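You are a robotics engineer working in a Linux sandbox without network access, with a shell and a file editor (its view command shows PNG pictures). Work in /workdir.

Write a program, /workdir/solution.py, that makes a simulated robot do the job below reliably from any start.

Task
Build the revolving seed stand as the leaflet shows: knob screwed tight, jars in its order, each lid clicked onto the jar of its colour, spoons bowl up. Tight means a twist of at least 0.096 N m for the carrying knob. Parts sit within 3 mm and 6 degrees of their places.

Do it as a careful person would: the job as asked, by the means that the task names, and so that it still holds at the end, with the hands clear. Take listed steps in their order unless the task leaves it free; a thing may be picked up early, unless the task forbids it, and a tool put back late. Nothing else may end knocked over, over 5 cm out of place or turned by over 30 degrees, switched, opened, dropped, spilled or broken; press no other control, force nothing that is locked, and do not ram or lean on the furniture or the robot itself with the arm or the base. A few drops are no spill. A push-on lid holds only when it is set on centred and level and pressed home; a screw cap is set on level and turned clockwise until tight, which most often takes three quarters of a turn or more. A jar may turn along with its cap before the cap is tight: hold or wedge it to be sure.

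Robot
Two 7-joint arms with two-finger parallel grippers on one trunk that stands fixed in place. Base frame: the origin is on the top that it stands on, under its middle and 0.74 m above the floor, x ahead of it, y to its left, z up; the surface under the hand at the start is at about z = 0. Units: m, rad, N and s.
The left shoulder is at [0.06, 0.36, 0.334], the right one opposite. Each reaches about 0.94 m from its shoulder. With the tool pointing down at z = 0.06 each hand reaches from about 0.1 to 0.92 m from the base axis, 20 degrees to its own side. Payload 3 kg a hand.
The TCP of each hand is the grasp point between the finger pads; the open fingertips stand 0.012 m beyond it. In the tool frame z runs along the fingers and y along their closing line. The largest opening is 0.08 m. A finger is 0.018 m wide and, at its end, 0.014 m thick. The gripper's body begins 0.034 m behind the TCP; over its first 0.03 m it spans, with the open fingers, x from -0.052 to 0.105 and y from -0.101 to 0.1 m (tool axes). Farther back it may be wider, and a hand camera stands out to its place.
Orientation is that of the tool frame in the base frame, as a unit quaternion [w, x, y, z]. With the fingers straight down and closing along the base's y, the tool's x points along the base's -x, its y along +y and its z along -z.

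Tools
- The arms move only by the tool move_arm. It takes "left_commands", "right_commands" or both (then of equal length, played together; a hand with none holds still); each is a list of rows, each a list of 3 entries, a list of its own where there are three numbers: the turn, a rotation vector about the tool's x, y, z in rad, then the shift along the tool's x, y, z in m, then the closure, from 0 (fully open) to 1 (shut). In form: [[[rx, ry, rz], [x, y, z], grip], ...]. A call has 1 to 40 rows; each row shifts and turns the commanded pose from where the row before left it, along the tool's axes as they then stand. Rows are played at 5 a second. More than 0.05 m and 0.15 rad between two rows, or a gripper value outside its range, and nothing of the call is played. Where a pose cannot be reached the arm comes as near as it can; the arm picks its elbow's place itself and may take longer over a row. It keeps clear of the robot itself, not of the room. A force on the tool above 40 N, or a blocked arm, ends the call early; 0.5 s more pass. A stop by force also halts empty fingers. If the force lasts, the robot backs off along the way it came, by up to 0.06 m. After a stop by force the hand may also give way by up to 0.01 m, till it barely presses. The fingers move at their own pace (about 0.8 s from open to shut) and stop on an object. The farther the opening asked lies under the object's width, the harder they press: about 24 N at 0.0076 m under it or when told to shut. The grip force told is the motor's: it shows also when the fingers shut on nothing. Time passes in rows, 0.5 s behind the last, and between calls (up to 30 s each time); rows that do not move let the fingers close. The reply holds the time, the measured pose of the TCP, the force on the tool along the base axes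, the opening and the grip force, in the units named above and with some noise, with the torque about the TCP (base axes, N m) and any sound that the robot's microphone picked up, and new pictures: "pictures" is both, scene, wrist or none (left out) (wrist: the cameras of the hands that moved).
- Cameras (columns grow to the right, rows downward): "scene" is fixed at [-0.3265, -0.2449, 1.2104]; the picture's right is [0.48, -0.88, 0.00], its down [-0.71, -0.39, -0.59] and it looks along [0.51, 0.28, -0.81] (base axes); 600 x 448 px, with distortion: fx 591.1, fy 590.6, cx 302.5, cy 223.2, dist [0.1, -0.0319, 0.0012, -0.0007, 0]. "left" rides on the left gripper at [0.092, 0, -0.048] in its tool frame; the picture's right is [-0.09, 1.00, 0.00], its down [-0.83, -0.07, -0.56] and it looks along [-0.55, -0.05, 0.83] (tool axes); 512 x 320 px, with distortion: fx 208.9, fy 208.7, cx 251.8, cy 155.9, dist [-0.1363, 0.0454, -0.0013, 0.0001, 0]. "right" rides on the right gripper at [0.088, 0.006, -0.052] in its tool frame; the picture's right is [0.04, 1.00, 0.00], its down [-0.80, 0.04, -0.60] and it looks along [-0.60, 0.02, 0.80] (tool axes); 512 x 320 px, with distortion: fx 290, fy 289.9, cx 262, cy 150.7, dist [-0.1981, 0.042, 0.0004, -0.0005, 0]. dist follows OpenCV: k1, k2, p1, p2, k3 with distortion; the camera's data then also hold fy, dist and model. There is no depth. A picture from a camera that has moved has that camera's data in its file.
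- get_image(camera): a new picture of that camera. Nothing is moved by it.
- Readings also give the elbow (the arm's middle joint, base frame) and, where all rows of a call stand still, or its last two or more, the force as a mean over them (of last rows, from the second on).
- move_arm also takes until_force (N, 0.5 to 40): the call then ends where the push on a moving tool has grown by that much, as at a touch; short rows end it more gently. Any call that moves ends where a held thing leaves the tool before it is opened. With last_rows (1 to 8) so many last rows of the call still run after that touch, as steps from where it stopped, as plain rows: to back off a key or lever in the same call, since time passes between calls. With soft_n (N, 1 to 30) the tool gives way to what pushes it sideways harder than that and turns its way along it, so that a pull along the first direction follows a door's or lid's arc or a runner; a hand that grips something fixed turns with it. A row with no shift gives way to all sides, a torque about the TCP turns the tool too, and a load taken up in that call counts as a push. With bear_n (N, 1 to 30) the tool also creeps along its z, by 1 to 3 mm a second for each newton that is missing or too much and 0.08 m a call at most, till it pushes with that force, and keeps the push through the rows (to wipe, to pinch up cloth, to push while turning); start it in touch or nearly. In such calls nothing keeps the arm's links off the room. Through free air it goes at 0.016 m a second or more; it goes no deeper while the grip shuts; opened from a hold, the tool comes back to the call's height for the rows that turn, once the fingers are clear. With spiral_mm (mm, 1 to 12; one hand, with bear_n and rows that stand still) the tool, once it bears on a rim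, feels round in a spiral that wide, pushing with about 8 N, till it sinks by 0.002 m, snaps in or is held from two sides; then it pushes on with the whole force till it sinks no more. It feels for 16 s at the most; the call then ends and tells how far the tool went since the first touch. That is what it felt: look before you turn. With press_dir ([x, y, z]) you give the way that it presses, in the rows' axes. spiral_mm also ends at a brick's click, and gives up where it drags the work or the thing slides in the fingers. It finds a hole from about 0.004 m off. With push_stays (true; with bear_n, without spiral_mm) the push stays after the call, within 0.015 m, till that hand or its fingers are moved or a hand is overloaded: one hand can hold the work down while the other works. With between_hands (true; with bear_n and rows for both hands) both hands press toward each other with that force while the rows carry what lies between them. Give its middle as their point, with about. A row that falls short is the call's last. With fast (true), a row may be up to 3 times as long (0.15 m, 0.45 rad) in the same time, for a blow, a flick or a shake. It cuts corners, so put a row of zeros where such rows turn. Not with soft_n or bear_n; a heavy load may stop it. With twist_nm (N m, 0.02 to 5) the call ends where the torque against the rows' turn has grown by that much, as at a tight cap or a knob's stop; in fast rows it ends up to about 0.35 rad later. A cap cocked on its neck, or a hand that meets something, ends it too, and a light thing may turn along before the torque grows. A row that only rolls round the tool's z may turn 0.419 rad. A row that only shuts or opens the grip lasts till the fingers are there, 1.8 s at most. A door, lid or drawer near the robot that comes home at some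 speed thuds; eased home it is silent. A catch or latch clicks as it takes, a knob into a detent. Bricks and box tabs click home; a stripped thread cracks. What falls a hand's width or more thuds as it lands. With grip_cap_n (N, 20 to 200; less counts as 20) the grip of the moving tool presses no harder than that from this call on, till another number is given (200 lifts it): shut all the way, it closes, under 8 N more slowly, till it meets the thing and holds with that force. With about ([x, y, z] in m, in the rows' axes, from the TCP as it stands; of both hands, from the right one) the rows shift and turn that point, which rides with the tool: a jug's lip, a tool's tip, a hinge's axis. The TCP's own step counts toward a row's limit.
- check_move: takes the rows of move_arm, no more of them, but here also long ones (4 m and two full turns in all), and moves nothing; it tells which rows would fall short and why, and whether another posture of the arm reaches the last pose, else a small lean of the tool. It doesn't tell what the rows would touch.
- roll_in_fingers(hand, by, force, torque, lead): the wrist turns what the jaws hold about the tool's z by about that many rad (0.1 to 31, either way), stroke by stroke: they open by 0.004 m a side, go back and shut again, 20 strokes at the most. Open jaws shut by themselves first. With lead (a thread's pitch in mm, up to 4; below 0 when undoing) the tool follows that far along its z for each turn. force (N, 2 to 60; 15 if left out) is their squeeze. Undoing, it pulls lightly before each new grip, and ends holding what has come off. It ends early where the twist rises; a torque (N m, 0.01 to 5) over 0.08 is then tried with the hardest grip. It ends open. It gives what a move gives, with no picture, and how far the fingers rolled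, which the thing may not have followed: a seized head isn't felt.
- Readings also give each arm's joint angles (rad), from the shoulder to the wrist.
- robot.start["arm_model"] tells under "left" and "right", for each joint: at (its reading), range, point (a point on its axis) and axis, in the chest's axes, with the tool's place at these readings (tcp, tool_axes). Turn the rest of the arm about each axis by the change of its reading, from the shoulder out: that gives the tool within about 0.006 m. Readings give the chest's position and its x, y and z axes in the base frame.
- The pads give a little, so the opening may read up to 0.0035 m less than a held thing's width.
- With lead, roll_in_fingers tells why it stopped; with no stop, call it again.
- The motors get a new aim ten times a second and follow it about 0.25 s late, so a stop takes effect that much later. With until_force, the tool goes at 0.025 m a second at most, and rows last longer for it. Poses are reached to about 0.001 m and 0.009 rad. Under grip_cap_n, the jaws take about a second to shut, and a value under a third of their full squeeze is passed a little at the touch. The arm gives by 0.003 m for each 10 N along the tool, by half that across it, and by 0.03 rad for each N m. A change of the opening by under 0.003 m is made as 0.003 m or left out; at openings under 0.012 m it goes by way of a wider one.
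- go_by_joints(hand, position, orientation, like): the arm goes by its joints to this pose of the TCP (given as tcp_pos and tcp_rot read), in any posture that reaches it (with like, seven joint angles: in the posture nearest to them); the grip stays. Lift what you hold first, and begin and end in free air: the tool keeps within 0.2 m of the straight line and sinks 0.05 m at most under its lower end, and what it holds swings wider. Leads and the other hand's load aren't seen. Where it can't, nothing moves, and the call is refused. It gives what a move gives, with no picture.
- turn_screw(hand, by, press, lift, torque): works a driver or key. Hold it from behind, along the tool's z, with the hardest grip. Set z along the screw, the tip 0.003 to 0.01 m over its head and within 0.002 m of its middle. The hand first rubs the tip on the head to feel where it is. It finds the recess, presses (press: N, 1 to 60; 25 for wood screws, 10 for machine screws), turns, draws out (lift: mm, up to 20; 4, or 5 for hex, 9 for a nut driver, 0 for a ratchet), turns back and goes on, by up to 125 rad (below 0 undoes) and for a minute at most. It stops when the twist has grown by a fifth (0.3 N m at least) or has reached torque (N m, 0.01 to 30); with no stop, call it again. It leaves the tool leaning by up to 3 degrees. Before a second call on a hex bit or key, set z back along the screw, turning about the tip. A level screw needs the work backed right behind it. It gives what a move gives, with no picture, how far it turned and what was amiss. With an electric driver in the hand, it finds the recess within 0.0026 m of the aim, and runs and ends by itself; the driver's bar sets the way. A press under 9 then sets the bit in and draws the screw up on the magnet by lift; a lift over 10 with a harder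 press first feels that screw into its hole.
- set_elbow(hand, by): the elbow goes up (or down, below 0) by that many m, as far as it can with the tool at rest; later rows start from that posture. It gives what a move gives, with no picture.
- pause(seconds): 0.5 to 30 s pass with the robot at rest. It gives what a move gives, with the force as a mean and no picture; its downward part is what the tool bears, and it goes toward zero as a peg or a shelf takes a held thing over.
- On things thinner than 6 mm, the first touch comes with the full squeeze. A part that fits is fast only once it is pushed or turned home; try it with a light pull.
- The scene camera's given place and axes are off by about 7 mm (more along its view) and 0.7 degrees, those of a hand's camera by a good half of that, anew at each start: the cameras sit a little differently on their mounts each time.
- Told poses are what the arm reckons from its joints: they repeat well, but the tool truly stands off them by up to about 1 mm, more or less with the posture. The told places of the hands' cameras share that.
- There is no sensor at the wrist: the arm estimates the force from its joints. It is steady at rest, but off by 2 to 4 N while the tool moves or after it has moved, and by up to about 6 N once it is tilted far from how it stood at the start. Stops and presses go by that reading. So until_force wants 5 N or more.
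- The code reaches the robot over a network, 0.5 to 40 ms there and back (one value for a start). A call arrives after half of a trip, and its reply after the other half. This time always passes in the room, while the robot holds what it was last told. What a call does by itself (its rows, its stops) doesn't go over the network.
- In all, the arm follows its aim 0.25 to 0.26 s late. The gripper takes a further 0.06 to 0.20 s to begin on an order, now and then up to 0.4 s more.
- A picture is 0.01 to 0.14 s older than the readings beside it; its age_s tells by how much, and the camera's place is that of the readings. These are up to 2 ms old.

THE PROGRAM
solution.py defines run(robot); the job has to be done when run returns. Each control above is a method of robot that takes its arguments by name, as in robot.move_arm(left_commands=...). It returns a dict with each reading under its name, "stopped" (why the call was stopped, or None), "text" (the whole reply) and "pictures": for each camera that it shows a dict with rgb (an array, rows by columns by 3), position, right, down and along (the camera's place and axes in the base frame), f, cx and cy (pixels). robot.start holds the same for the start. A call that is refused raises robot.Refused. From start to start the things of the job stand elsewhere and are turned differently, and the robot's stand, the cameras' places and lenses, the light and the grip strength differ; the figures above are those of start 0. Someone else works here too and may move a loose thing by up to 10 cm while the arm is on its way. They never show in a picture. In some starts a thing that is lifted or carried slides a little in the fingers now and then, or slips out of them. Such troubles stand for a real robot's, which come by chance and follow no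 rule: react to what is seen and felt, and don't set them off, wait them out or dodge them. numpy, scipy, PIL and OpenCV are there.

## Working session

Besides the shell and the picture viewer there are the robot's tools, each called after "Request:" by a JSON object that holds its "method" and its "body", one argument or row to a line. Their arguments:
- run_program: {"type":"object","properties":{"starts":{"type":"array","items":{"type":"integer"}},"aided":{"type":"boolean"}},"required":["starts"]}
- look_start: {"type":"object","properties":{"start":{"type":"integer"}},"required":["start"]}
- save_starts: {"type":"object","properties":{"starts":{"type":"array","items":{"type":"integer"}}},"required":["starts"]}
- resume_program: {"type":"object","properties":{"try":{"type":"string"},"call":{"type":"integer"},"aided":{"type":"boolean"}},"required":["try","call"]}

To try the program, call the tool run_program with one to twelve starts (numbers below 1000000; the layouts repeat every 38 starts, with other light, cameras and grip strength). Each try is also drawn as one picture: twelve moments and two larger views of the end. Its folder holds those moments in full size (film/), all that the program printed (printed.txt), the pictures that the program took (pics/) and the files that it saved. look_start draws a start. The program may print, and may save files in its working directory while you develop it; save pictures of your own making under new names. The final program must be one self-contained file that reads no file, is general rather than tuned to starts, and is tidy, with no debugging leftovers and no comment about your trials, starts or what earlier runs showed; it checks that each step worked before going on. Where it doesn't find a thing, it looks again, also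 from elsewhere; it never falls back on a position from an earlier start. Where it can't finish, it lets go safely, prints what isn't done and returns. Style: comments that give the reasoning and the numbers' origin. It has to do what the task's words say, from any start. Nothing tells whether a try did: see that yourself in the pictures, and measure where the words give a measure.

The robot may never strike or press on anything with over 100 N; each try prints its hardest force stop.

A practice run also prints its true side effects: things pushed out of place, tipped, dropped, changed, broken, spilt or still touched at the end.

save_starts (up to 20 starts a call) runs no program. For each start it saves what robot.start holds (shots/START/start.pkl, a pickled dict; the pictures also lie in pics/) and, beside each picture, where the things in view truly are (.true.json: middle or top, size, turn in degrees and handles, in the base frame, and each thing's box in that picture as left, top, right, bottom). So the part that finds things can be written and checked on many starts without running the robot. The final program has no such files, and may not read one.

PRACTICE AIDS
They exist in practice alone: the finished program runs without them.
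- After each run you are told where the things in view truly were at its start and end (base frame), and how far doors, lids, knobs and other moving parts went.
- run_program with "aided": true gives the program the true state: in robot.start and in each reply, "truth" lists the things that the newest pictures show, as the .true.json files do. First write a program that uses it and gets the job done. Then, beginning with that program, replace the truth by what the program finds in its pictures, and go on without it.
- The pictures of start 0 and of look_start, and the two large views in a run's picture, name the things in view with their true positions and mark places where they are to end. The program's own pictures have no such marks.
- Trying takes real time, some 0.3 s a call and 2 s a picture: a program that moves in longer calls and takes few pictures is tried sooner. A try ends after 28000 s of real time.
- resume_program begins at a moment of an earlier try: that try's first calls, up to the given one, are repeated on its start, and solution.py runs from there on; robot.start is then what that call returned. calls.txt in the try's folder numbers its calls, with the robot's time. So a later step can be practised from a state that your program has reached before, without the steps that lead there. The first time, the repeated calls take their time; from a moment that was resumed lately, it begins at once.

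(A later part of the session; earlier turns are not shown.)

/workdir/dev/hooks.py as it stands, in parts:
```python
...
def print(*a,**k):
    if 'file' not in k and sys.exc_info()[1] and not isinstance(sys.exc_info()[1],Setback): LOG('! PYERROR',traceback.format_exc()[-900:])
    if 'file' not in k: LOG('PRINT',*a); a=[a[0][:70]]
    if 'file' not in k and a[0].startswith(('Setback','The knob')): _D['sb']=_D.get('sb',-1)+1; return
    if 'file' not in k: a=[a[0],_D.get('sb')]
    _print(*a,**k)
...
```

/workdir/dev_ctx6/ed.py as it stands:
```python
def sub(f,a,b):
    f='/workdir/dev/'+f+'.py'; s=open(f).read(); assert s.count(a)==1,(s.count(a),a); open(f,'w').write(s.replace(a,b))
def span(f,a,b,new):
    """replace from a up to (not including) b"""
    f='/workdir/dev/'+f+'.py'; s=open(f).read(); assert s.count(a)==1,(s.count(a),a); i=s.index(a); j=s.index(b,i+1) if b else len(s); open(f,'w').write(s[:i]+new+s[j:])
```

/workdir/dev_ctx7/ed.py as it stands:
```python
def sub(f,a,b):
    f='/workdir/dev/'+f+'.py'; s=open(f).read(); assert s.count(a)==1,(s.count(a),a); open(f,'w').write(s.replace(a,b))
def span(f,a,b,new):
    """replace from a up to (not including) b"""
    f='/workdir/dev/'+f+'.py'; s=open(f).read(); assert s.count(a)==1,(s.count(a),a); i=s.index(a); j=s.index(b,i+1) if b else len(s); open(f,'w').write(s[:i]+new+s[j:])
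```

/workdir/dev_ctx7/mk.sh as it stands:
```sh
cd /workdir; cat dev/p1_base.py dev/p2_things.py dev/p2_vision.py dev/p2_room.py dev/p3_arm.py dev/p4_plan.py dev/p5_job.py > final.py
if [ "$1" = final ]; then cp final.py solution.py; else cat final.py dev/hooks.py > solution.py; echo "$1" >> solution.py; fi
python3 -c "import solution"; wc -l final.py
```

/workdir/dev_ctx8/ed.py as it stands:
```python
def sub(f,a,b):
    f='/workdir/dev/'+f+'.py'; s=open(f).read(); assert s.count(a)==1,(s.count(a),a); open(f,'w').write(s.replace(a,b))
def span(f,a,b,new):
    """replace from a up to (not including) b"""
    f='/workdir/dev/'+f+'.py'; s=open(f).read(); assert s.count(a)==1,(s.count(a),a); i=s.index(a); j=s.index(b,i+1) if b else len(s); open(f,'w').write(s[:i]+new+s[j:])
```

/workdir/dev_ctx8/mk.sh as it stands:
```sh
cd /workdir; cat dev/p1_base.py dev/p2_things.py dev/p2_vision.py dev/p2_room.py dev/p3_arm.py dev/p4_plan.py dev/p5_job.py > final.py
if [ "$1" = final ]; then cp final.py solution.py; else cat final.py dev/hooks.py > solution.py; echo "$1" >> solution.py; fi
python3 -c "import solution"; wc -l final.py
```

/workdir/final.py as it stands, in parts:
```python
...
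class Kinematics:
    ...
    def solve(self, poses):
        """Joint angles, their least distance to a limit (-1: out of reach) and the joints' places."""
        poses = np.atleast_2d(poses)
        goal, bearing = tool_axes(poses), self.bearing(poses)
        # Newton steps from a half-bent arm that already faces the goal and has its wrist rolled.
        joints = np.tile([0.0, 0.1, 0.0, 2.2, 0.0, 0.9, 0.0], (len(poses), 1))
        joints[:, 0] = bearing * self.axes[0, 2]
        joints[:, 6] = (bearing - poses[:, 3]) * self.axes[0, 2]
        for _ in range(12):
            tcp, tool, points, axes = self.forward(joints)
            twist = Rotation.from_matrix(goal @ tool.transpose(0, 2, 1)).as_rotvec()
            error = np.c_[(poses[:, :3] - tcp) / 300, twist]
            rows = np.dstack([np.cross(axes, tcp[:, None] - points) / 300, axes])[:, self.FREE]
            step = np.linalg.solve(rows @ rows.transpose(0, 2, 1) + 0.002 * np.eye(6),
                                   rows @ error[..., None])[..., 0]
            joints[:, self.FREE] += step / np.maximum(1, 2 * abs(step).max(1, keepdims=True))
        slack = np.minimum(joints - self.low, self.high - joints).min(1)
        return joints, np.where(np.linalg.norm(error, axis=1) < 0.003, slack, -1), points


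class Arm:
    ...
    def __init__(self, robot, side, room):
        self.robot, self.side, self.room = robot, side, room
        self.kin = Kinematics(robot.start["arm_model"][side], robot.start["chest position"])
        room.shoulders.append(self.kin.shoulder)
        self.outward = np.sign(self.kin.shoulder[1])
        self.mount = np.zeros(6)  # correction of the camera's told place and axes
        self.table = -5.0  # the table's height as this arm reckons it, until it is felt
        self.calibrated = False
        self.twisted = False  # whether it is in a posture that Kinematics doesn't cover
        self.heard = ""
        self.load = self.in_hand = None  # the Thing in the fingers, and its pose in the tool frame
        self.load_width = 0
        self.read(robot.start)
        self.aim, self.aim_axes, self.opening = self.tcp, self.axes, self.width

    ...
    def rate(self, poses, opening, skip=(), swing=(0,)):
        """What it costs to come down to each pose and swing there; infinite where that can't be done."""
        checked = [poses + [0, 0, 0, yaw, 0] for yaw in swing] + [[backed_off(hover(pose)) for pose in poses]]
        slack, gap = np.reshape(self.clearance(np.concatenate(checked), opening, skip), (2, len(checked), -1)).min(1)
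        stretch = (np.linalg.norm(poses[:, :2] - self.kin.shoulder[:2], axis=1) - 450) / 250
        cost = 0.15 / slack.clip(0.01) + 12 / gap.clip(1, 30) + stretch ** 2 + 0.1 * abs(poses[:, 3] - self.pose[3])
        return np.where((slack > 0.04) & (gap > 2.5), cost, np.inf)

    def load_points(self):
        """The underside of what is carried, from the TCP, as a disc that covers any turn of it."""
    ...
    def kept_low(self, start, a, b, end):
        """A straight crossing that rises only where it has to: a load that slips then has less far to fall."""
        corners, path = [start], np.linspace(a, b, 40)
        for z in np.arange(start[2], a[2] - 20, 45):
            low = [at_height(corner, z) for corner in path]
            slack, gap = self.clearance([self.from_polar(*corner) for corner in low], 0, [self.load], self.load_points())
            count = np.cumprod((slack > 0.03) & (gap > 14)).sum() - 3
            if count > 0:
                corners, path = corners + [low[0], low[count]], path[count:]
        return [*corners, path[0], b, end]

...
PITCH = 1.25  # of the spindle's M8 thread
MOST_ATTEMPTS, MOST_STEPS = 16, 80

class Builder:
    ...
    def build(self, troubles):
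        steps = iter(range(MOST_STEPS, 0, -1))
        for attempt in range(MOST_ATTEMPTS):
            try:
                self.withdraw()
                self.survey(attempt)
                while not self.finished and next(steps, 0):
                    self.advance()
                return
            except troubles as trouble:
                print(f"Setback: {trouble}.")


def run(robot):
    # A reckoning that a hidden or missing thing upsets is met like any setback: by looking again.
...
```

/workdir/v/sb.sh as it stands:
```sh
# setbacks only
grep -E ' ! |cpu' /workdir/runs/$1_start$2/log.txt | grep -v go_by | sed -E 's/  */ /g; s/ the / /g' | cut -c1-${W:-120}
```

```bash
cd /workdir && cat dev/p1_base.py dev/p2_things.py; sed -n 80,140p dev/hooks.py
```

```text
"""Build the revolving seed stand with two arms and their hand cameras.

Lengths are in mm and angles in rad; they are converted to metres only where the robot is
called. A hand pose is (x, y, z, yaw, lean): with yaw and lean 0 the fingers point down and the
camera is on the robot's side, and a positive lean swings the camera up, about the closing line.
"""
import itertools
import re
from contextlib import contextmanager, suppress
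from copy import copy
from dataclasses import dataclass, field, replace
from functools import cached_property

import cv2
import numpy as np
from scipy.ndimage import gaussian_filter1d
from scipy.spatial.transform import Rotation

UP = np.array([0.0, 0.0, 1.0])


class Setback(Exception):
    """A step did not work out; the caller looks again and retries."""


class NoWay(Setback):
    """A pose can't be reached; nothing has moved."""


def heading(angle):
    """Level unit vector(s) at these angles from the base's x."""
    return np.stack([np.cos(angle), np.sin(angle), np.zeros_like(angle, float)], -1)


def wrap(angle, period=2 * np.pi):
    return (angle + period / 2) % period - period / 2


def unit(vectors):
    return vectors / (np.linalg.norm(vectors, axis=-1, keepdims=True) + 1e-12)


def apart(a, b):
    """Distance between two places, seen from above."""
    return float(np.hypot(a[0] - b[0], a[1] - b[1]))


def turn(rotation_vector):
    return Rotation.from_rotvec(rotation_vector).as_matrix()


def turn_between(axes_from, axes_to):
    """Rotation vector, in the first axes, that leads to the second."""
    return Rotation.from_matrix(axes_from.T @ axes_to).as_rotvec()


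def tool_axes(poses):
    return Rotation.from_euler("ZY", np.asarray(poses)[..., 3:] + [0, np.pi]).as_matrix()


def at_height(pose, z):
    return np.r_[pose[:2], z, pose[3:]]


def raised(pose, by):
    return at_height(pose, pose[2] + by)



# ---------------------------------------------------------------------------------------------
# The things
# ---------------------------------------------------------------------------------------------

AROUND = heading(np.arange(48) * np.pi / 24)
THIRDS = np.arange(3) * 2 * np.pi / 3
COLOURS = ("green", "pink", "yellow")


def circle(z, radius, offset=0.0, angle=0.0):
    """An edge as rows of (point, tangent)."""
    around = heading(np.linspace(0, 2 * np.pi, int(np.clip(6 * radius, 24, 144)), endpoint=False))
    return np.stack([radius * around + offset * heading(angle) + z * UP, np.cross(UP, around)], 1)


def straight(a, b):
    points = np.linspace(a, b, 30)
    return np.stack([points, unit(np.gradient(points, axis=0))], 1)


class Shape:
    """A kind of part, with its z along its axis and its origin in the middle of its underside.

    profile: (z, radius[, radius along y]) from the bottom up, the solid whose outline is sought.
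    marks: other edges that show. colour: log ratios red/green, green/blue and log brightness, each
    less the table's, so that light and colour cast drop out. patch: (z, radius) of the disc that
    shows this colour. leeway: how far the brightness may stray. period: the turn after which it
    looks the same, if it isn't round. bulk: the rings (inner radius, outer radius, top) that the hand keeps off.
    tray: the radius of a thin floor that hides what is under it.
    """

    def __init__(self, profile=(), marks=(), colour=None, patch=None, leeway=0.35, period=0, bulk=(), tray=0):
        self.colour, self.patch, self.leeway, self.period, self.tray = colour, patch, leeway, period, tray
        self.marks = np.concatenate([np.zeros((0, 2, 3)), *marks])
        self.profile = np.array([(row[0], row[1], row[-1]) for row in profile], float)
        if not profile:
            return
        self.bulk = bulk or [(0, self.profile[:, 1:].max(), self.profile[-1, 0])]
        _, self.radius, self.height = np.max(self.bulk, axis=0)
        levels = [self.profile[0] * [1, 0, 0], self.profile[0]]
        for a, b in zip(self.profile, self.profile[1:]):
            levels += list(np.linspace(a, b, int((b[0] - a[0]) / 2.5) + 2)[1:])
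        z, wide, deep = np.array(levels + [self.profile[-1] * [1, 0, 0]]).T
        self.mesh = mesh = np.c_[wide, deep, z][:, None] * (AROUND + UP)
        onward = np.roll(mesh, -1, 1)
        self.face_centres = (mesh[1:] + mesh[:-1] + onward[1:] + onward[:-1]) / 4
        self.face_normals = np.cross(onward[1:] - mesh[:-1], mesh[1:] - onward[:-1])
        rims = [radius * AROUND + z * UP for _, radius, top in bulk for z in (0, top)]
        self.surface = np.array([*mesh, *rims])[:, ::4].reshape(-1, 3)

    def edges(self, eye):
        """The marks, and the outline: where faces toward the eye meet faces turned from it."""
        if not len(self.profile):
            return self.marks
        mesh, shown = self.mesh, ((eye - self.face_centres) * self.face_normals).sum(-1) > 0
        level = np.stack([mesh, unit(np.roll(mesh, -1, 1) - np.roll(mesh, 1, 1))], 2)[1:-1]
        rising = np.stack([(mesh[1:] + mesh[:-1]) / 2, unit(mesh[1:] - mesh[:-1])], 2)
        return np.concatenate([self.marks, level[shown[1:] != shown[:-1]],
                               rising[shown != np.roll(shown, 1, 1)]])

    def holds(self, points):
        """Which points lie over 0.4 mm deep in the solid; less would let an outline hide itself."""
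        (x, y, z), (levels, wide, deep) = np.moveaxis(points, -1, 0), self.profile.T
        within = np.hypot(x / np.interp(z, levels, wide - 0.4), y / np.interp(z, levels, deep - 0.4)) < 1
        in_tray = (np.hypot(x, y) < self.tray) & (z > 0) & (z < 2.6)
        return in_tray | within & (z > levels[0] + 0.4) & (z < levels[-1] - 0.4)


# The sizes of the parts, measured in close pictures.
HOLE_RING, SOCKET_RING = 43.0, 54.0  # the plate's jar holes, and the spoon sockets opposite them
STEEL = (-0.04, -0.12, 0.15)
FOOT = Shape([(3.2, 61.7), (10.5, 61.9), (14, 45), (16, 4), (90, 4), (91, 3.2)],
             colour=(-0.21, 0, -0.65), patch=(12, 62), bulk=[(0, 62, 15), (0, 5, 91)])
BEARING = Shape([(0.3, 18.3), (10, 18.8)], [circle(10, 18.8), circle(9.5, 4.4)],
                STEEL, (8, 19), leeway=0.7)
DISH = Shape([(3, 11.8), (17.8, 11.8)], [circle(17.8, 11.8), circle(17.8, 4.2), circle(9.7, 72.8)],
             STEEL, (6, 73), leeway=0.7, bulk=[(0, 73, 3), (70, 73, 10), (0, 12, 18)], tray=72)
SLEEVE = Shape([(0.9, 9.9), (15, 9.9)], colour=(-0.03, -0.09, -1.0), patch=(8, 11))
PLATE = Shape([(0.3, 72), (3.4, 72), (3.5, 11.7), (19.6, 11.7)],
              [circle(19.6, 11.7), circle(19.6, 4.2)]
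              + [circle(3.5, 21.9, HOLE_RING, angle) for angle in THIRDS]
              + [circle(16.5, 6, -SOCKET_RING, angle) for angle in THIRDS],
              STEEL, (4, 72), leeway=0.7, period=THIRDS[1], bulk=[(0, 72, 4), (47, 61, 17), (0, 12, 20)])
KNOB = Shape([(0, 11.9), (4, 11.9), (8.5, 8), (30, 7), (36, 8.8), (40, 14), (45, 15.1), (52.5, 15.1),
              (57.7, 11.7)], colour=(0.28, 0.18, -0.54), patch=(15, 22))
SPOON = Shape([(0, 3), (76, 3), (80, 2.6, 6.3), (84, 3.2, 8.3), (88.5, 3.4, 9), (93, 3.2, 8.4),
               (97, 2.6, 6.9), (100, 1.8, 4.6), (102, 0.6, 1)],
              colour=(0.22, 0.7, -0.3), patch=(88, 9), period=np.pi)
# Clear glass hardly shows, so a jar is told by its seeds and its coloured band.
JARS = {name: Shape([(2.5, 19), (44, 19), (44.1, 20.9), (51.6, 21.1)], [circle(51.6, 21.1)],
                    colour, (40, 21), bulk=[(0, 21, 62)])
        for name, colour in zip(COLOURS, [(-0.18, 0.34, -0.3), (0.23, -0.21, 0), (0.14, 0.51, 0)])}
LIDS = {name: Shape([(0.6, 23.1), (11.4, 23.3), (12, 22)], colour=colour, patch=(9, 24))
        for name, colour in zip(COLOURS, [(-0.5, 0.33, -0.36), (0.63, -0.47, 0), (0.16, 0.8, 0.26)])}
BANDS = {JARS[name]: LIDS[name].colour for name in COLOURS}
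BLOCK = Shape([(0, 80, 14), (32, 80, 14)])  # as far as it hides the spoons
FINISHED = Shape([(0, 76), (140, 76)], bulk=[(0, 76, 97), (0, 16, 140)])  # the room that the stand will take

# How a loose part can rest: (tilt of its axis, height of its origin, where along it the colour shows).
# The knob lies on the rims of its base and head. A spoon stands in its block, or lies.
RESTS = {shape: [(0, 0, shape.patch[0]), (np.pi / 2, shape.radius, shape.height / 2), (np.pi, shape.height, 3)][:count]
         for count, shapes in ((1, (FOOT, DISH, PLATE)), (2, (BEARING, SLEEVE, *JARS.values())), (3, LIDS.values()))
         for shape in shapes}
RESTS[KNOB] = [(np.radians(86), 11.9, 32), (0, 0, 48)]
RESTS[SPOON] = [(0, 8, 88), (np.pi / 2, 3.2, 88)]
SLANT = 0.15  # up to this tilt a part counts as standing; the pads square it as they shut

# The leaflet is an A3 sheet that leans back by 30 degrees. Its origin is on the table, under the
# middle of its view "from above"; x points away from the reader and y to the reader's left.
SHEET = np.array([[0, -1, 0], [0.5, 0, 0.866]])
SHEET_CORNERS = np.array([(-335, 253), (-335, -44), (85, -44), (85, 253)]) @ SHEET + 44 * UP
LEAFLET = Shape(marks=[straight(a, b) for a, b in zip(SHEET_CORNERS, SHEET_CORNERS[1:])]
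                + [circle(0, 36)[::3, :, :2] @ SHEET + [44 * UP, 0 * UP]])
PRINTED = [(-0.45, 0.2, -0.55), (0.5, -0.4, -0.2), (0.16, 0.7, 0.05)]  # the three lids in that view
# The wall rises behind the table's far edge, which shows on both sides of the leaflet.
WALL = Shape(marks=[straight((0, side * 260, 0), (0, side * 580, 0)) for side in (-1, 1)])


@dataclass
class Handling:
    width: float  # between the pads
    grip: float  # the TCP's height over the part's origin
    entry: float = 0  # the origin's height over the table as it meets its seat's mouth
    home: float = 0  # and when it is all the way on
    pinch: float = 0  # where along it the pads take it from the side, if they can
    floor: float = 0  # the part's own face under the fingertips
    leans: tuple = (0, 0.36, 0.72, -0.45)


SPINDLE_TOP = 91.0
# The palm is 34 mm behind the TCP, so the two lowest parts go down the spindle only in a leaning hand.
HANDLING = {
    FOOT: Handling(8, 66),
    BEARING: Handling(36.5, 13.5, SPINDLE_TOP, 16.3, pinch=5, leans=(0.72,)),
    DISH: Handling(23.7, 17, SPINDLE_TOP, 26.4, floor=3.5, leans=(0.72,)),
    SLEEVE: Handling(18.5, 15, SPINDLE_TOP, 44.5, pinch=9),
    PLATE: Handling(23.7, 17, SPINDLE_TOP, 59.6, floor=3.5),
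    KNOB: Handling(29, 48, SPINDLE_TOP, 79.8, pinch=47, leans=(0,)),
    SPOON: Handling(6, 71.5, 76.2, 29.3, pinch=65),
    **{shape: Handling(41, 57, 63.2, 29.3, pinch=50) for shape in JARS.values()},
    **{shape: Handling(46.2, 13.5, 91.3, 83, pinch=6) for shape in LIDS.values()},
}


@dataclass(eq=False)
class Thing:
    name: str
    shape: Shape
    place: np.ndarray = None  # None while it isn't known
    axes: np.ndarray = field(default_factory=lambda: np.eye(3))
    tumbled: bool = False  # it may have ended on any face, and hasn't been seen from close by since
    held_at: np.ndarray = None  # where a hand last had it

    @property
    def yaw(self):
        """Where its x points, or its axis if it lies."""
        return np.arctan2(*self.axes[1::-1, 2 if self.lying else 0])

    @property
    def tilt(self):
        return np.arccos(np.clip(self.axes[2, 2], -1, 1))

    @property
    def upright(self):
        return self.tilt < SLANT

    @property
    def lying(self):
        return SLANT <= self.tilt < np.pi - SLANT

    @property
    def propped(self):
        """Whether it has fallen onto something else."""
        tilt, lift, _ = self.rests[0]
        return abs(self.tilt - tilt) > SLANT or abs(self.place[2] - lift) > 2.5

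    @property
    def handling(self):
        return HANDLING[self.shape]

    @property
    def rests(self):
        return sorted(RESTS[self.shape], key=lambda rest: abs(rest[0] - self.tilt))

    @property
    def middle(self):
        return self.along(self.shape.height / 2)

    @property
    def surface(self):
        return self.shape.surface @ self.axes.T + self.place

    def along(self, z):
        return self.place + z * self.axes[:, 2]

    def local(self, points):
        return (points - self.place) @ self.axes

    def come_to_rest(self):
        """Let go on the table, it drops into the nearest of its resting poses."""
        tilt, lift, _ = self.rests[0]
        self.place, self.axes = at_height(self.place, lift), turn(self.yaw * UP) @ turn([0, tilt, 0])
        return self

    def become(self, other):
        self.place, self.axes = other.place, other.axes

    def move(self, shift, rotation, pivot):
        self.place, self.axes = pivot + shift + rotation @ (self.place - pivot), rotation @ self.axes
        return self
def _s(s,t,v,tr):
    o=list(_sight(s,t,v,tr))
    if t.tumbled and o: LOG('< sight',t.name,[(round(float(a),2),b.middle.round().astype(int).tolist(),round(np.degrees(b.tilt))) for a,b in sorted(o,key=lambda x:-x[0])[:3]])
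    return o
Room.sightings=_s
DROPS={}  # name -> (height, lean): let it fall once, to practise the recovery
_lift=Builder.lift
def _l(s,arm):
    _lift(arm); part=arm.load
    if part.name in DROPS:
        z,lean=DROPS.pop(part.name); spot=s.planner.free_spots(replace(part,shape=KNOB,axes=turn([0,1.5,0])))[0]
        poses=arm.poses(at_height(spot,z),ANY_YAW,lean); c,pose=best_pose(arm,poses,arm.rate(poses,60,[part]),True)
        LOG('! TEST DROP',part.name,pose,c); arm.travel(pose); arm.load=None; arm.grip(70); part.place=None; part.tumbled=True
        arm.line(at_height(arm.pose,220)); arm.line(np.r_[arm.pose[:4],0]); raise Setback('test drop')
Builder.lift=_l
_init=Builder.__init__
STATE=None
def _i(s,r):
    if STATE: r.start={**STATE['start'],**r.start}
    _init(s,r); _D['B']=s; _D['arm']=s.arms[0]; rm=s.room
    if not STATE: return
    for t in rm.parts+[rm.leaflet,rm.wall,rm.block]:
        p,a=STATE['things'][t.name]; t.place=None if p is None else np.array(p); t.axes=np.array(a)
    rm.built=[t for t in rm.parts if t.name in STATE['built']]; s.clicked=list(rm.built); rm.clockwise=STATE['cw']; rm.spread=np.array(STATE['spread'])
    for a in s.arms:
        if a.side in STATE: a.mount=np.array(STATE[a.side][0]); a.table=STATE[a.side][1]; a.calibrated=True; a.read(r.start); a.trust_reading(1)
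Builder.__init__=_i
_run=run
def run(robot):
    try: _run(_Robot(robot))
    except BaseException: LOG('! CRASH',traceback.format_exc()); raise
    finally: LOG('< cpu',round(time.process_time())); pickle.dump(_D['pics'],open('log.pkl','wb'))
```

```bash
cd /workdir && cp -r dev dev_ctx9 && python3 - <<'E'
import sys; sys.path.insert(0,'/workdir/dev')
from ed import *
sub('p3_arm','''        slack = np.minimum(joints - self.low, self.high - joints).min(1)
''','''        # With its wrist nearly straight the real arm strays from this posture, so that counts as barely in reach.
        slack = np.c_[joints - self.low, self.high - joints, (joints[:, 5] - 0.25).clip(0.041)].min(1)
''')
sub('p3_arm','''        self.load_width = 0
''','''        self.load_width = 0
        self.mishaps = []  # the poses at which something went wrong
''')
sub('p3_arm','''        return np.where((slack > 0.04)''','''        cost += 3 * sum((abs(poses - pose) < [25, 25, 80, 0.4, 0.2]).all(1) for pose in self.mishaps)
        return np.where((slack > 0.04)''')
sub('p3_arm','''        corners, path = [start], np.linspace(a, b, 40)
''','''        corners, path, load = [start], np.linspace(a, b, 40), self.load_points()
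''')
sub('p3_arm','''0, [self.load], self.load_points())
            count''','''0, [self.load], load)
            count''')
sub('p5_job','MOST_ATTEMPTS, MOST_STEPS = 16, 80','MOST_ATTEMPTS, MOST_STEPS = 30, 100')
sub('p5_job','''                print(f"Setback: {trouble}.")
''','''                print(f"Setback: {trouble}.")
                for arm in self.arms:
                    arm.mishaps.append(arm.pose)
''')
E
sh dev/mk.sh; awk 'length>120' final.py | head; python3 -m pyflakes final.py 2>/dev/null | head
```

```text
2049 final.py
```

Request:
{"method": "run_program", "body": {
  "starts": [10,16],
  "aided": true
}}

```text
start 10: the program ran to its end; ended at 1739 s after 1865 calls; force stops 0; side effects: none; picture: runs/047_start10/film.png
truly, at the start (base frame, m): iron stand foot middle [0.409, 0.069, 0.043], turned 179.0 degrees; thrust bearing middle [0.315, 0.127, 0.003], turned 18.0 degrees; turning dish middle [0.237, 0.428, 0.007], turned -86.0 degrees; spacer sleeve middle [0.113, 0.045, 0.005], turned -96.0 degrees; jar plate middle [0.484, 0.254, 0.008], turned 42.0 degrees; green seed jar middle [0.15, -0.166, 0.029], turned 92.0 degrees; yellow seed jar middle [0.281, -0.172, 0.029], turned 126.0 degrees; pink seed jar middle [0.323, -0.022, 0.029], turned 145.0 degrees; seed spoon middle [0.486, -0.094, 0.057], turned -104.0 degrees; seed spoon middle [0.474, -0.143, 0.057], turned -104.0 degrees; seed spoon middle [0.461, -0.19, 0.057], turned -113.0 degrees; carrying knob middle [0.385, -0.088, 0.012], turned -103.0 degrees; green jar lid middle [0.143, 0.171, 0.004], turned -171.0 degrees; yellow jar lid middle [0.227, -0.343, 0.004], turned 37.0 degrees; pink jar lid middle [0.6, 0.322, 0.004], turned 55.0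 degrees; steel canister lid middle [0.625, -0.452, 0.098], turned -170.0 degrees
truly, at the end (base frame, m): turning dish middle [0.409, 0.158, 0.033], turned -42.0 degrees; jar plate middle [0.409, 0.158, 0.067], turned 36.0 degrees; green seed jar middle [0.451, 0.163, 0.059], turned 113.0 degrees; yellow seed jar middle [0.383, 0.193, 0.059], turned -136.0 degrees; pink seed jar middle [0.391, 0.119, 0.059], turned 46.0 degrees; seed spoon middle [0.431, 0.207, 0.079], turned 56.0 degrees; seed spoon middle [0.44, 0.115, 0.079], turned 128.0 degrees; seed spoon middle [0.355, 0.152, 0.079], turned -162.0 degrees; carrying knob middle [0.409, 0.158, 0.107], turned -8.0 degrees; green jar lid middle [0.451, 0.163, 0.088], turned -165.0 degrees; yellow jar lid middle [0.383, 0.193, 0.088], turned 148.0 degrees; pink jar lid middle [0.391, 0.119, 0.088], turned -110.0 degrees
The stand is built. 1

start 16: the program ran to its end; ended at 1863 s after 1947 calls; force stops 0; side effects: none; picture: runs/047_start16/film.png
truly, at the start (base frame, m): iron stand foot middle [0.316, 0.144, 0.039], turned -5.0 degrees; thrust bearing middle [0.306, 0.031, -0.001], turned 16.0 degrees; turning dish middle [0.247, 0.494, 0.003], turned -83.0 degrees; spacer sleeve middle [0.225, 0.3, 0.001], turned 134.0 degrees; jar plate middle [0.416, 0.331, 0.004], turned 162.0 degrees; green seed jar middle [0.37, 0.003, 0.025], turned -125.0 degrees; yellow seed jar middle [0.402, -0.224, 0.025], turned -66.0 degrees; pink seed jar middle [0.471, -0.238, 0.025], turned -120.0 degrees; seed spoon middle [0.429, -0.036, 0.053], turned -35.0 degrees; seed spoon middle [0.448, -0.086, 0.053], turned -70.0 degrees; seed spoon middle [0.465, -0.133, 0.053], turned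 -70.0 degrees; carrying knob middle [0.439, 0.095, 0.008], turned -17.0 degrees; green jar lid middle [0.275, -0.055, 0.0], turned 0.0 degrees; yellow jar lid middle [0.158, -0.023, 0.0], turned -180.0 degrees; pink jar lid middle [0.16, 0.139, 0.0], turned -107.0 degrees; leaflet middle [0.645, 0.102, 0.126], turned -92.0 degrees
truly, at the end (base frame, m): turning dish middle [0.315, 0.145, 0.029], turned -111.0 degrees; jar plate middle [0.315, 0.144, 0.063], turned 143.0 degrees; green seed jar middle [0.357, 0.14, 0.055], turned 136.0 degrees; yellow seed jar middle [0.298, 0.184, 0.055], turned 14.0 degrees; pink seed jar middle [0.289, 0.111, 0.055], turned -134.0 degrees; seed spoon middle [0.261, 0.151, 0.075], turned -17.0 degrees; seed spoon middle [0.336, 0.094, 0.075], turned 97.0 degrees; seed spoon middle [0.347, 0.188, 0.075], turned 39.0 degrees; carrying knob middle [0.315, 0.144, 0.103], turned -121.0 degrees; green jar lid middle [0.357, 0.14, 0.084], turned 21.0 degrees; yellow jar lid middle [0.298, 0.184, 0.084], turned -113.0 degrees; pink jar lid middle [0.289, 0.111, 0.084], turned 146.0 degrees
The stand is built. 4
```

```bash
cd /workdir; for s in 10 16; do echo == $s; W=170 sh v/sb.sh 047 $s; done; grep -h "leant on" runs/047*/log.txt | cut -c1-200
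```

```text
== 10
1731 1535.5 ! start spoon 3 met something over its seat score 0.53 spoon 2[430.4 206.6 29.3]t0.0 err[-0.6 -0.4 -0.6]T4
1865 1739.3 < cpu 284
== 16
 695 538.9 ! take fingers missed knob score 0.31 knob[ 323.9 -171.4 11.9]t86.0 err[0.1 0.3 0.1]T86
 800 625.6 ! see_part knob isn't where it was score 0.26 knob[ 322.9 -169. 11.9]t86.0 err[-0.8 1.5 0.1]T86
 973 793.7 ! advance knob slipped out of fingers score 0.74 knob[ 313.1 -160.7 0. ]t0.0 err[ 0.1 0.4 -0.9]T0
1270 1221.9 ! see_part pink jar isn't where it was score 0.27 pink jar[ 464.1 -244.5 0. ]t0.0 err[43.1 44.5 -0.8]T0
1947 1863.4 < cpu 223
```

```bash
cd /workdir && cat v/ck.sh; sh v/ck.sh 047 16 590 700 | cut -c1-200 | tail -50; echo; sh v/ck.sh 047 10 1700 1735 | cut -c1-200 | tail -22
```

```text
# ck.sh run start from to : condensed log with checks
awk -v a=$3 -v b=$4 '$1+0>=a && $1+0<=b' /workdir/runs/$1_start$2/log.txt | sed -E 's/  */ /g; s/check (l|r)[a-z]* hand would fall short: (row [0-9]+)(, [0-9]+)*/\1 \3/; s/the arm would meet//; s/ \(1 is at the shoulder\)//; s/ m and / /; s/rad; another posture.*/A/; s/rad; no clear posture.*/NO/; s/stopped in row.*limit at/LIMIT/; s/.the readings are.*//; s/.until_force.: /uf/' | cut -c1-150
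 608 453.5 < see_part 0.49 knob[467.2 85.4 11.9]t86.0 err[ 0.7 -1.2 -0.9]T86
 609 454.5 . l 1 [421.7 99.8 60.4] F [-1. 0. 1.] M 0.08 w 46.8 0.0 
 610 457.2 . l 11 {uf7} [422.6 99.4 8.6] F [-1. -0. 0.] M 0.2 w 46.8 0.1 
 611 458.0 . l 1 [422.7 99.4 9.6] F [-1. -1. -0.] M 0.12 w 46.8 0.1 
 612 459.4 . l 1 [422.6 99.4 9.6] F [-1. -1. -0.] M 0.12 w 28.8 28.8 
 613 461.1 . l 6 [422.2 99.7 44.3] F [-0. -1. 0.] M 0.05 w 28.8 29.2 
 615 466.5 . l 23 [ 345.5 -116.3 168.1] F [ 0. -2. 1.] M 0.2 w 28.8 29.6 
 616 471.4 . l 22 [ 311.2 -161.6 43.6] F [-0. -2. 0.] M 0.14 w 28.8 29.4 
 617 472.1 . l 1 [ 312. -162.4 44.9] F [-1. -2. -0.] M 0.1 w 28.8 29.2 
 618 474.1 . l 7 {uf7} [ 312.3 -162.7 14.8] F [-1. -0. 0.] M -0.02 w 28.8 29.2 
 619 475.6 . l 5 {uf7} [ 311.9 -162.5 9.6] F [-1. 0. 3.] M 0.04 w 28.8 29.1 
 620 476.6 . l 1 [ 311.7 -162.4 8.2] F [-1. -0. 0.] M -0.02 w 46.8 0.1 
 621 478.3 . l 6 [ 312.4 -162.2 67.7] F [-0. -2. -1.] M 0.08 w 46.8 0.0 
 623 486.5 . l 38 [254.4 561.5 370.7] F [-0. -1. 0.] M -0.01 w 46.8 0.1 
 624 487.2 . l 1 [254.7 561.4 370.6] F [-0. -1. 0.] M -0.01 w 46.8 0.0 
 625 492.8 ! go_by_joints left [-2.72 1.44 2.38 2.64 -0.78 1.8 0.87] clock: 492.8
 627 493.8 . l 2 [255.1 561. 373.1] F [-0. -0. -1.] M 0.0 w 46.8 0.1 
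 632 499.3 . l 23 [303. -91.5 372.9] F [-1. -1. 0.] M 0.07 w 79.8 0.1 
 633 504.4 . l 23 [ 269.5 -119.5 117.8] F [-1. -1. -0.] M 0.08 w 79.8 0.0 
 634 504.4 . pic 54
 636 506.1 . l 4 [ 319.3 -205.8 117.8] F [-2. -0. -0.] M 0.0 w 79.8 0.0 
 637 506.1 . pic 55
 639 507.4 . l 3 [ 294.5 -162.3 117.3] F [-0. -0. -0.] M 0.1 w 79.8 0.0 
 639 507.4 < sight knob [(0.24, [295, -171, 14], 86)]
 639 507.4 < see_tumbled knob[ 324.2 -170.8 11.9]t86.0 err[ 0.4 -0. 0.1]T86
 641 515.0 . l 32 [255.7 560.3 373.8] F [ 0. -0. -0.] M 0.08 w 79.8 0.0 
 656 515.0 r , 30 (row 19:  the robot's body; short by 0.011 0.0 A
 657 515.0 r , 32 (row 22: joint 2, 4 at its end; short by 0.007 0.0 A
 658 515.0 r , 33 (row 23: joint 2, 4 at its end; short by 0.007 0.0 A
 659 515.0 r , 30 (row 19:  the robot's body; short by 0.011 0.0 A
 660 515.0 r , 32 (row 22: joint 2, 4 at its end; short by 0.007 0.0 A
 661 515.0 r , 33 (row 23: joint 2, 4 at its end; short by 0.007 0.0 A
 683 515.0 > take === knob left [ 277.3 -171.2 15.9 0. 0.4] -> [ 333. -147. 15.9 -0.3 0.4] seat=False
 685 525.7 . l 27 [ 277.3 -137.7 330.7] F [-1. 0. 1.] M 0.09 w 46.8 0.0 
 686 531.6 . l 26 [ 278.9 -136.4 68.8] F [-0. -0. 0.] M 0.12 w 46.8 0.1 
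 687 531.6 . pic 56
 689 532.6 . l 2 [ 278.6 -170.5 68.3] F [-1. -1. -0.] M 0.04 w 46.8 0.1 
 690 532.6 . pic 57
 690 532.6 < see_part 0.31 knob[ 323.9 -171.4 11.9]t86.0 err[0.1 0.3 0.1]T86
 691 533.5 . l 1 [ 277.8 -169.9 60.7] F [-1. -1. 2.] M -0.06 w 46.8 0.2 
 692 536.3 . l 11 {uf7} [ 278.3 -170.3 9.3] F [-0. -1. 2.] M 0.1 w 46.8 0.0 
 693 537.0 . l 1 [ 278.3 -170.1 8.9] F [-0. -1. 1.] M 0.08 w 46.8 0.0 
 694 537.7 . l 1 [ 276.5 -170.5 9. ] F [ 0. -0. 1.] M 0.06 w 46.8 0.0 
 695 538.9 . l 1 [ 276.6 -170.6 9. ] F [ 0. -0. 1.] M 0.06 w 22.4 28.9 
 695 538.9 ! take the fingers missed the knob score 0.31 knob[ 323.9 -171.4 11.9]t86.0 err[0.1 0.3 0.1]T86
 695 538.9 PRINT Setback: the fingers missed the knob.
 696 539.8 . l 1 [ 276.6 -170.5 9. ] F [ 0. -0. 1.] M 0.07 w 38.4 0.0 
 697 541.5 . l 6 [ 277.6 -170.1 69. ] F [-2. -1. -1.] M -0.06 w 38.4 0.0 
 698 543.5 . l 7 [ 276.9 -171. 173.2] F [-1. -1. -1.] M 0.02 w 38.4 0.1 
 700 548.1 . l 17 [ 81.5 80.6 373.6] F [-0. -3. 0.] M 0.1 w 20.4 0.0 

1711 1511.0 . pic 127
1713 1512.1 . l 3 [ 440.3 -134.4 137.8] F [-2. 3. 1.] M -0.13 w 24.2 0.0 
1714 1512.1 . pic 128
1716 1513.1 . l 2 [ 474.4 -143.5 137.9] F [-2. 2. 1.] M -0.26 w 24.2 0.0 
1716 1513.1 < see_part 0.73 spoon 3[ 472.4 -143. 7.8]t2.4 err[-1.7 -1.8 -0.1]T2
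1717 1514.0 . l 1 [ 475.5 -144.8 130.6] F [-2. 3. 2.] M -0.23 w 24.2 0.0 
1718 1516.7 . l 11 {uf7} [ 475.3 -144.2 76.8] F [-1. 3. 1.] M -0.24 w 24.2 0.1 
1719 1517.8 . l 1 [ 475.3 -144.2 76.7] F [-1. 3. 1.] M -0.25 w 5.2 34.8 
1720 1519.5 . l 6 [ 475.3 -145.3 111.9] F [-0. 2. -0.] M -0.36 w 3.7 35.1 
1722 1523.2 . l 16 [479.1 142.9 219. ] F [-0. 2. 0.] M -0.38 w 3.6 34.7 
1723 1523.2 . pic 129
1725 1524.8 . l 5 [398.8 84. 217.9] F [-3. 3. -0.] M -0.2 w 3.6 35.3 
1726 1524.8 . pic 130
1728 1526.0 . l 3 [440.1 114.3 218.9] F [-1. 2. -0.] M -0.23 w 3.6 34.9 
1728 1526.0 < see_stand 0.53 foot[407.7 157.5 -1.6]t0.1 err[-1.2 -0.5 -1. ]T0 plate yaw 5.6 t0.4 [ 0.37 -0.05 60.89]
1730 1532.3 . l 2 [439.7 114.1 218.8] F [-1. 2. -0.] M -0.24 w 3.6 35.3 
1731 1535.5 . l 13 {uf7} [439.7 112.4 162.4] F [-0. 3. 2.] M -0.13 w 3.6 35.4 stopped in row 13 (left hand): touch
1731 1535.5 ! start the spoon 3 met something over its seat score 0.53 spoon 2[430.4 206.6 29.3]t0.0 err[-0.6 -0.4 -0.6]T4
1731 1535.5 PRINT Setback: the spoon 3 met something over its seat.
1732 1537.2 . l 6 [438.7 113.1 192.7] F [-2. 2. -0.] M -0.25 w 3.6 35.3 
1734 1542.2 . l 22 [ 475.1 -144.4 112.6] F [-3. 4. 3.] M -0.07 w 3.6 35.1 
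1735 1543.2 . l 7 {uf7} [ 475.8 -144.6 111.2] F [-2. 2. 2.] M -0.16 w 3.6 34.4 stopped in row 3 (left hand): touch
```

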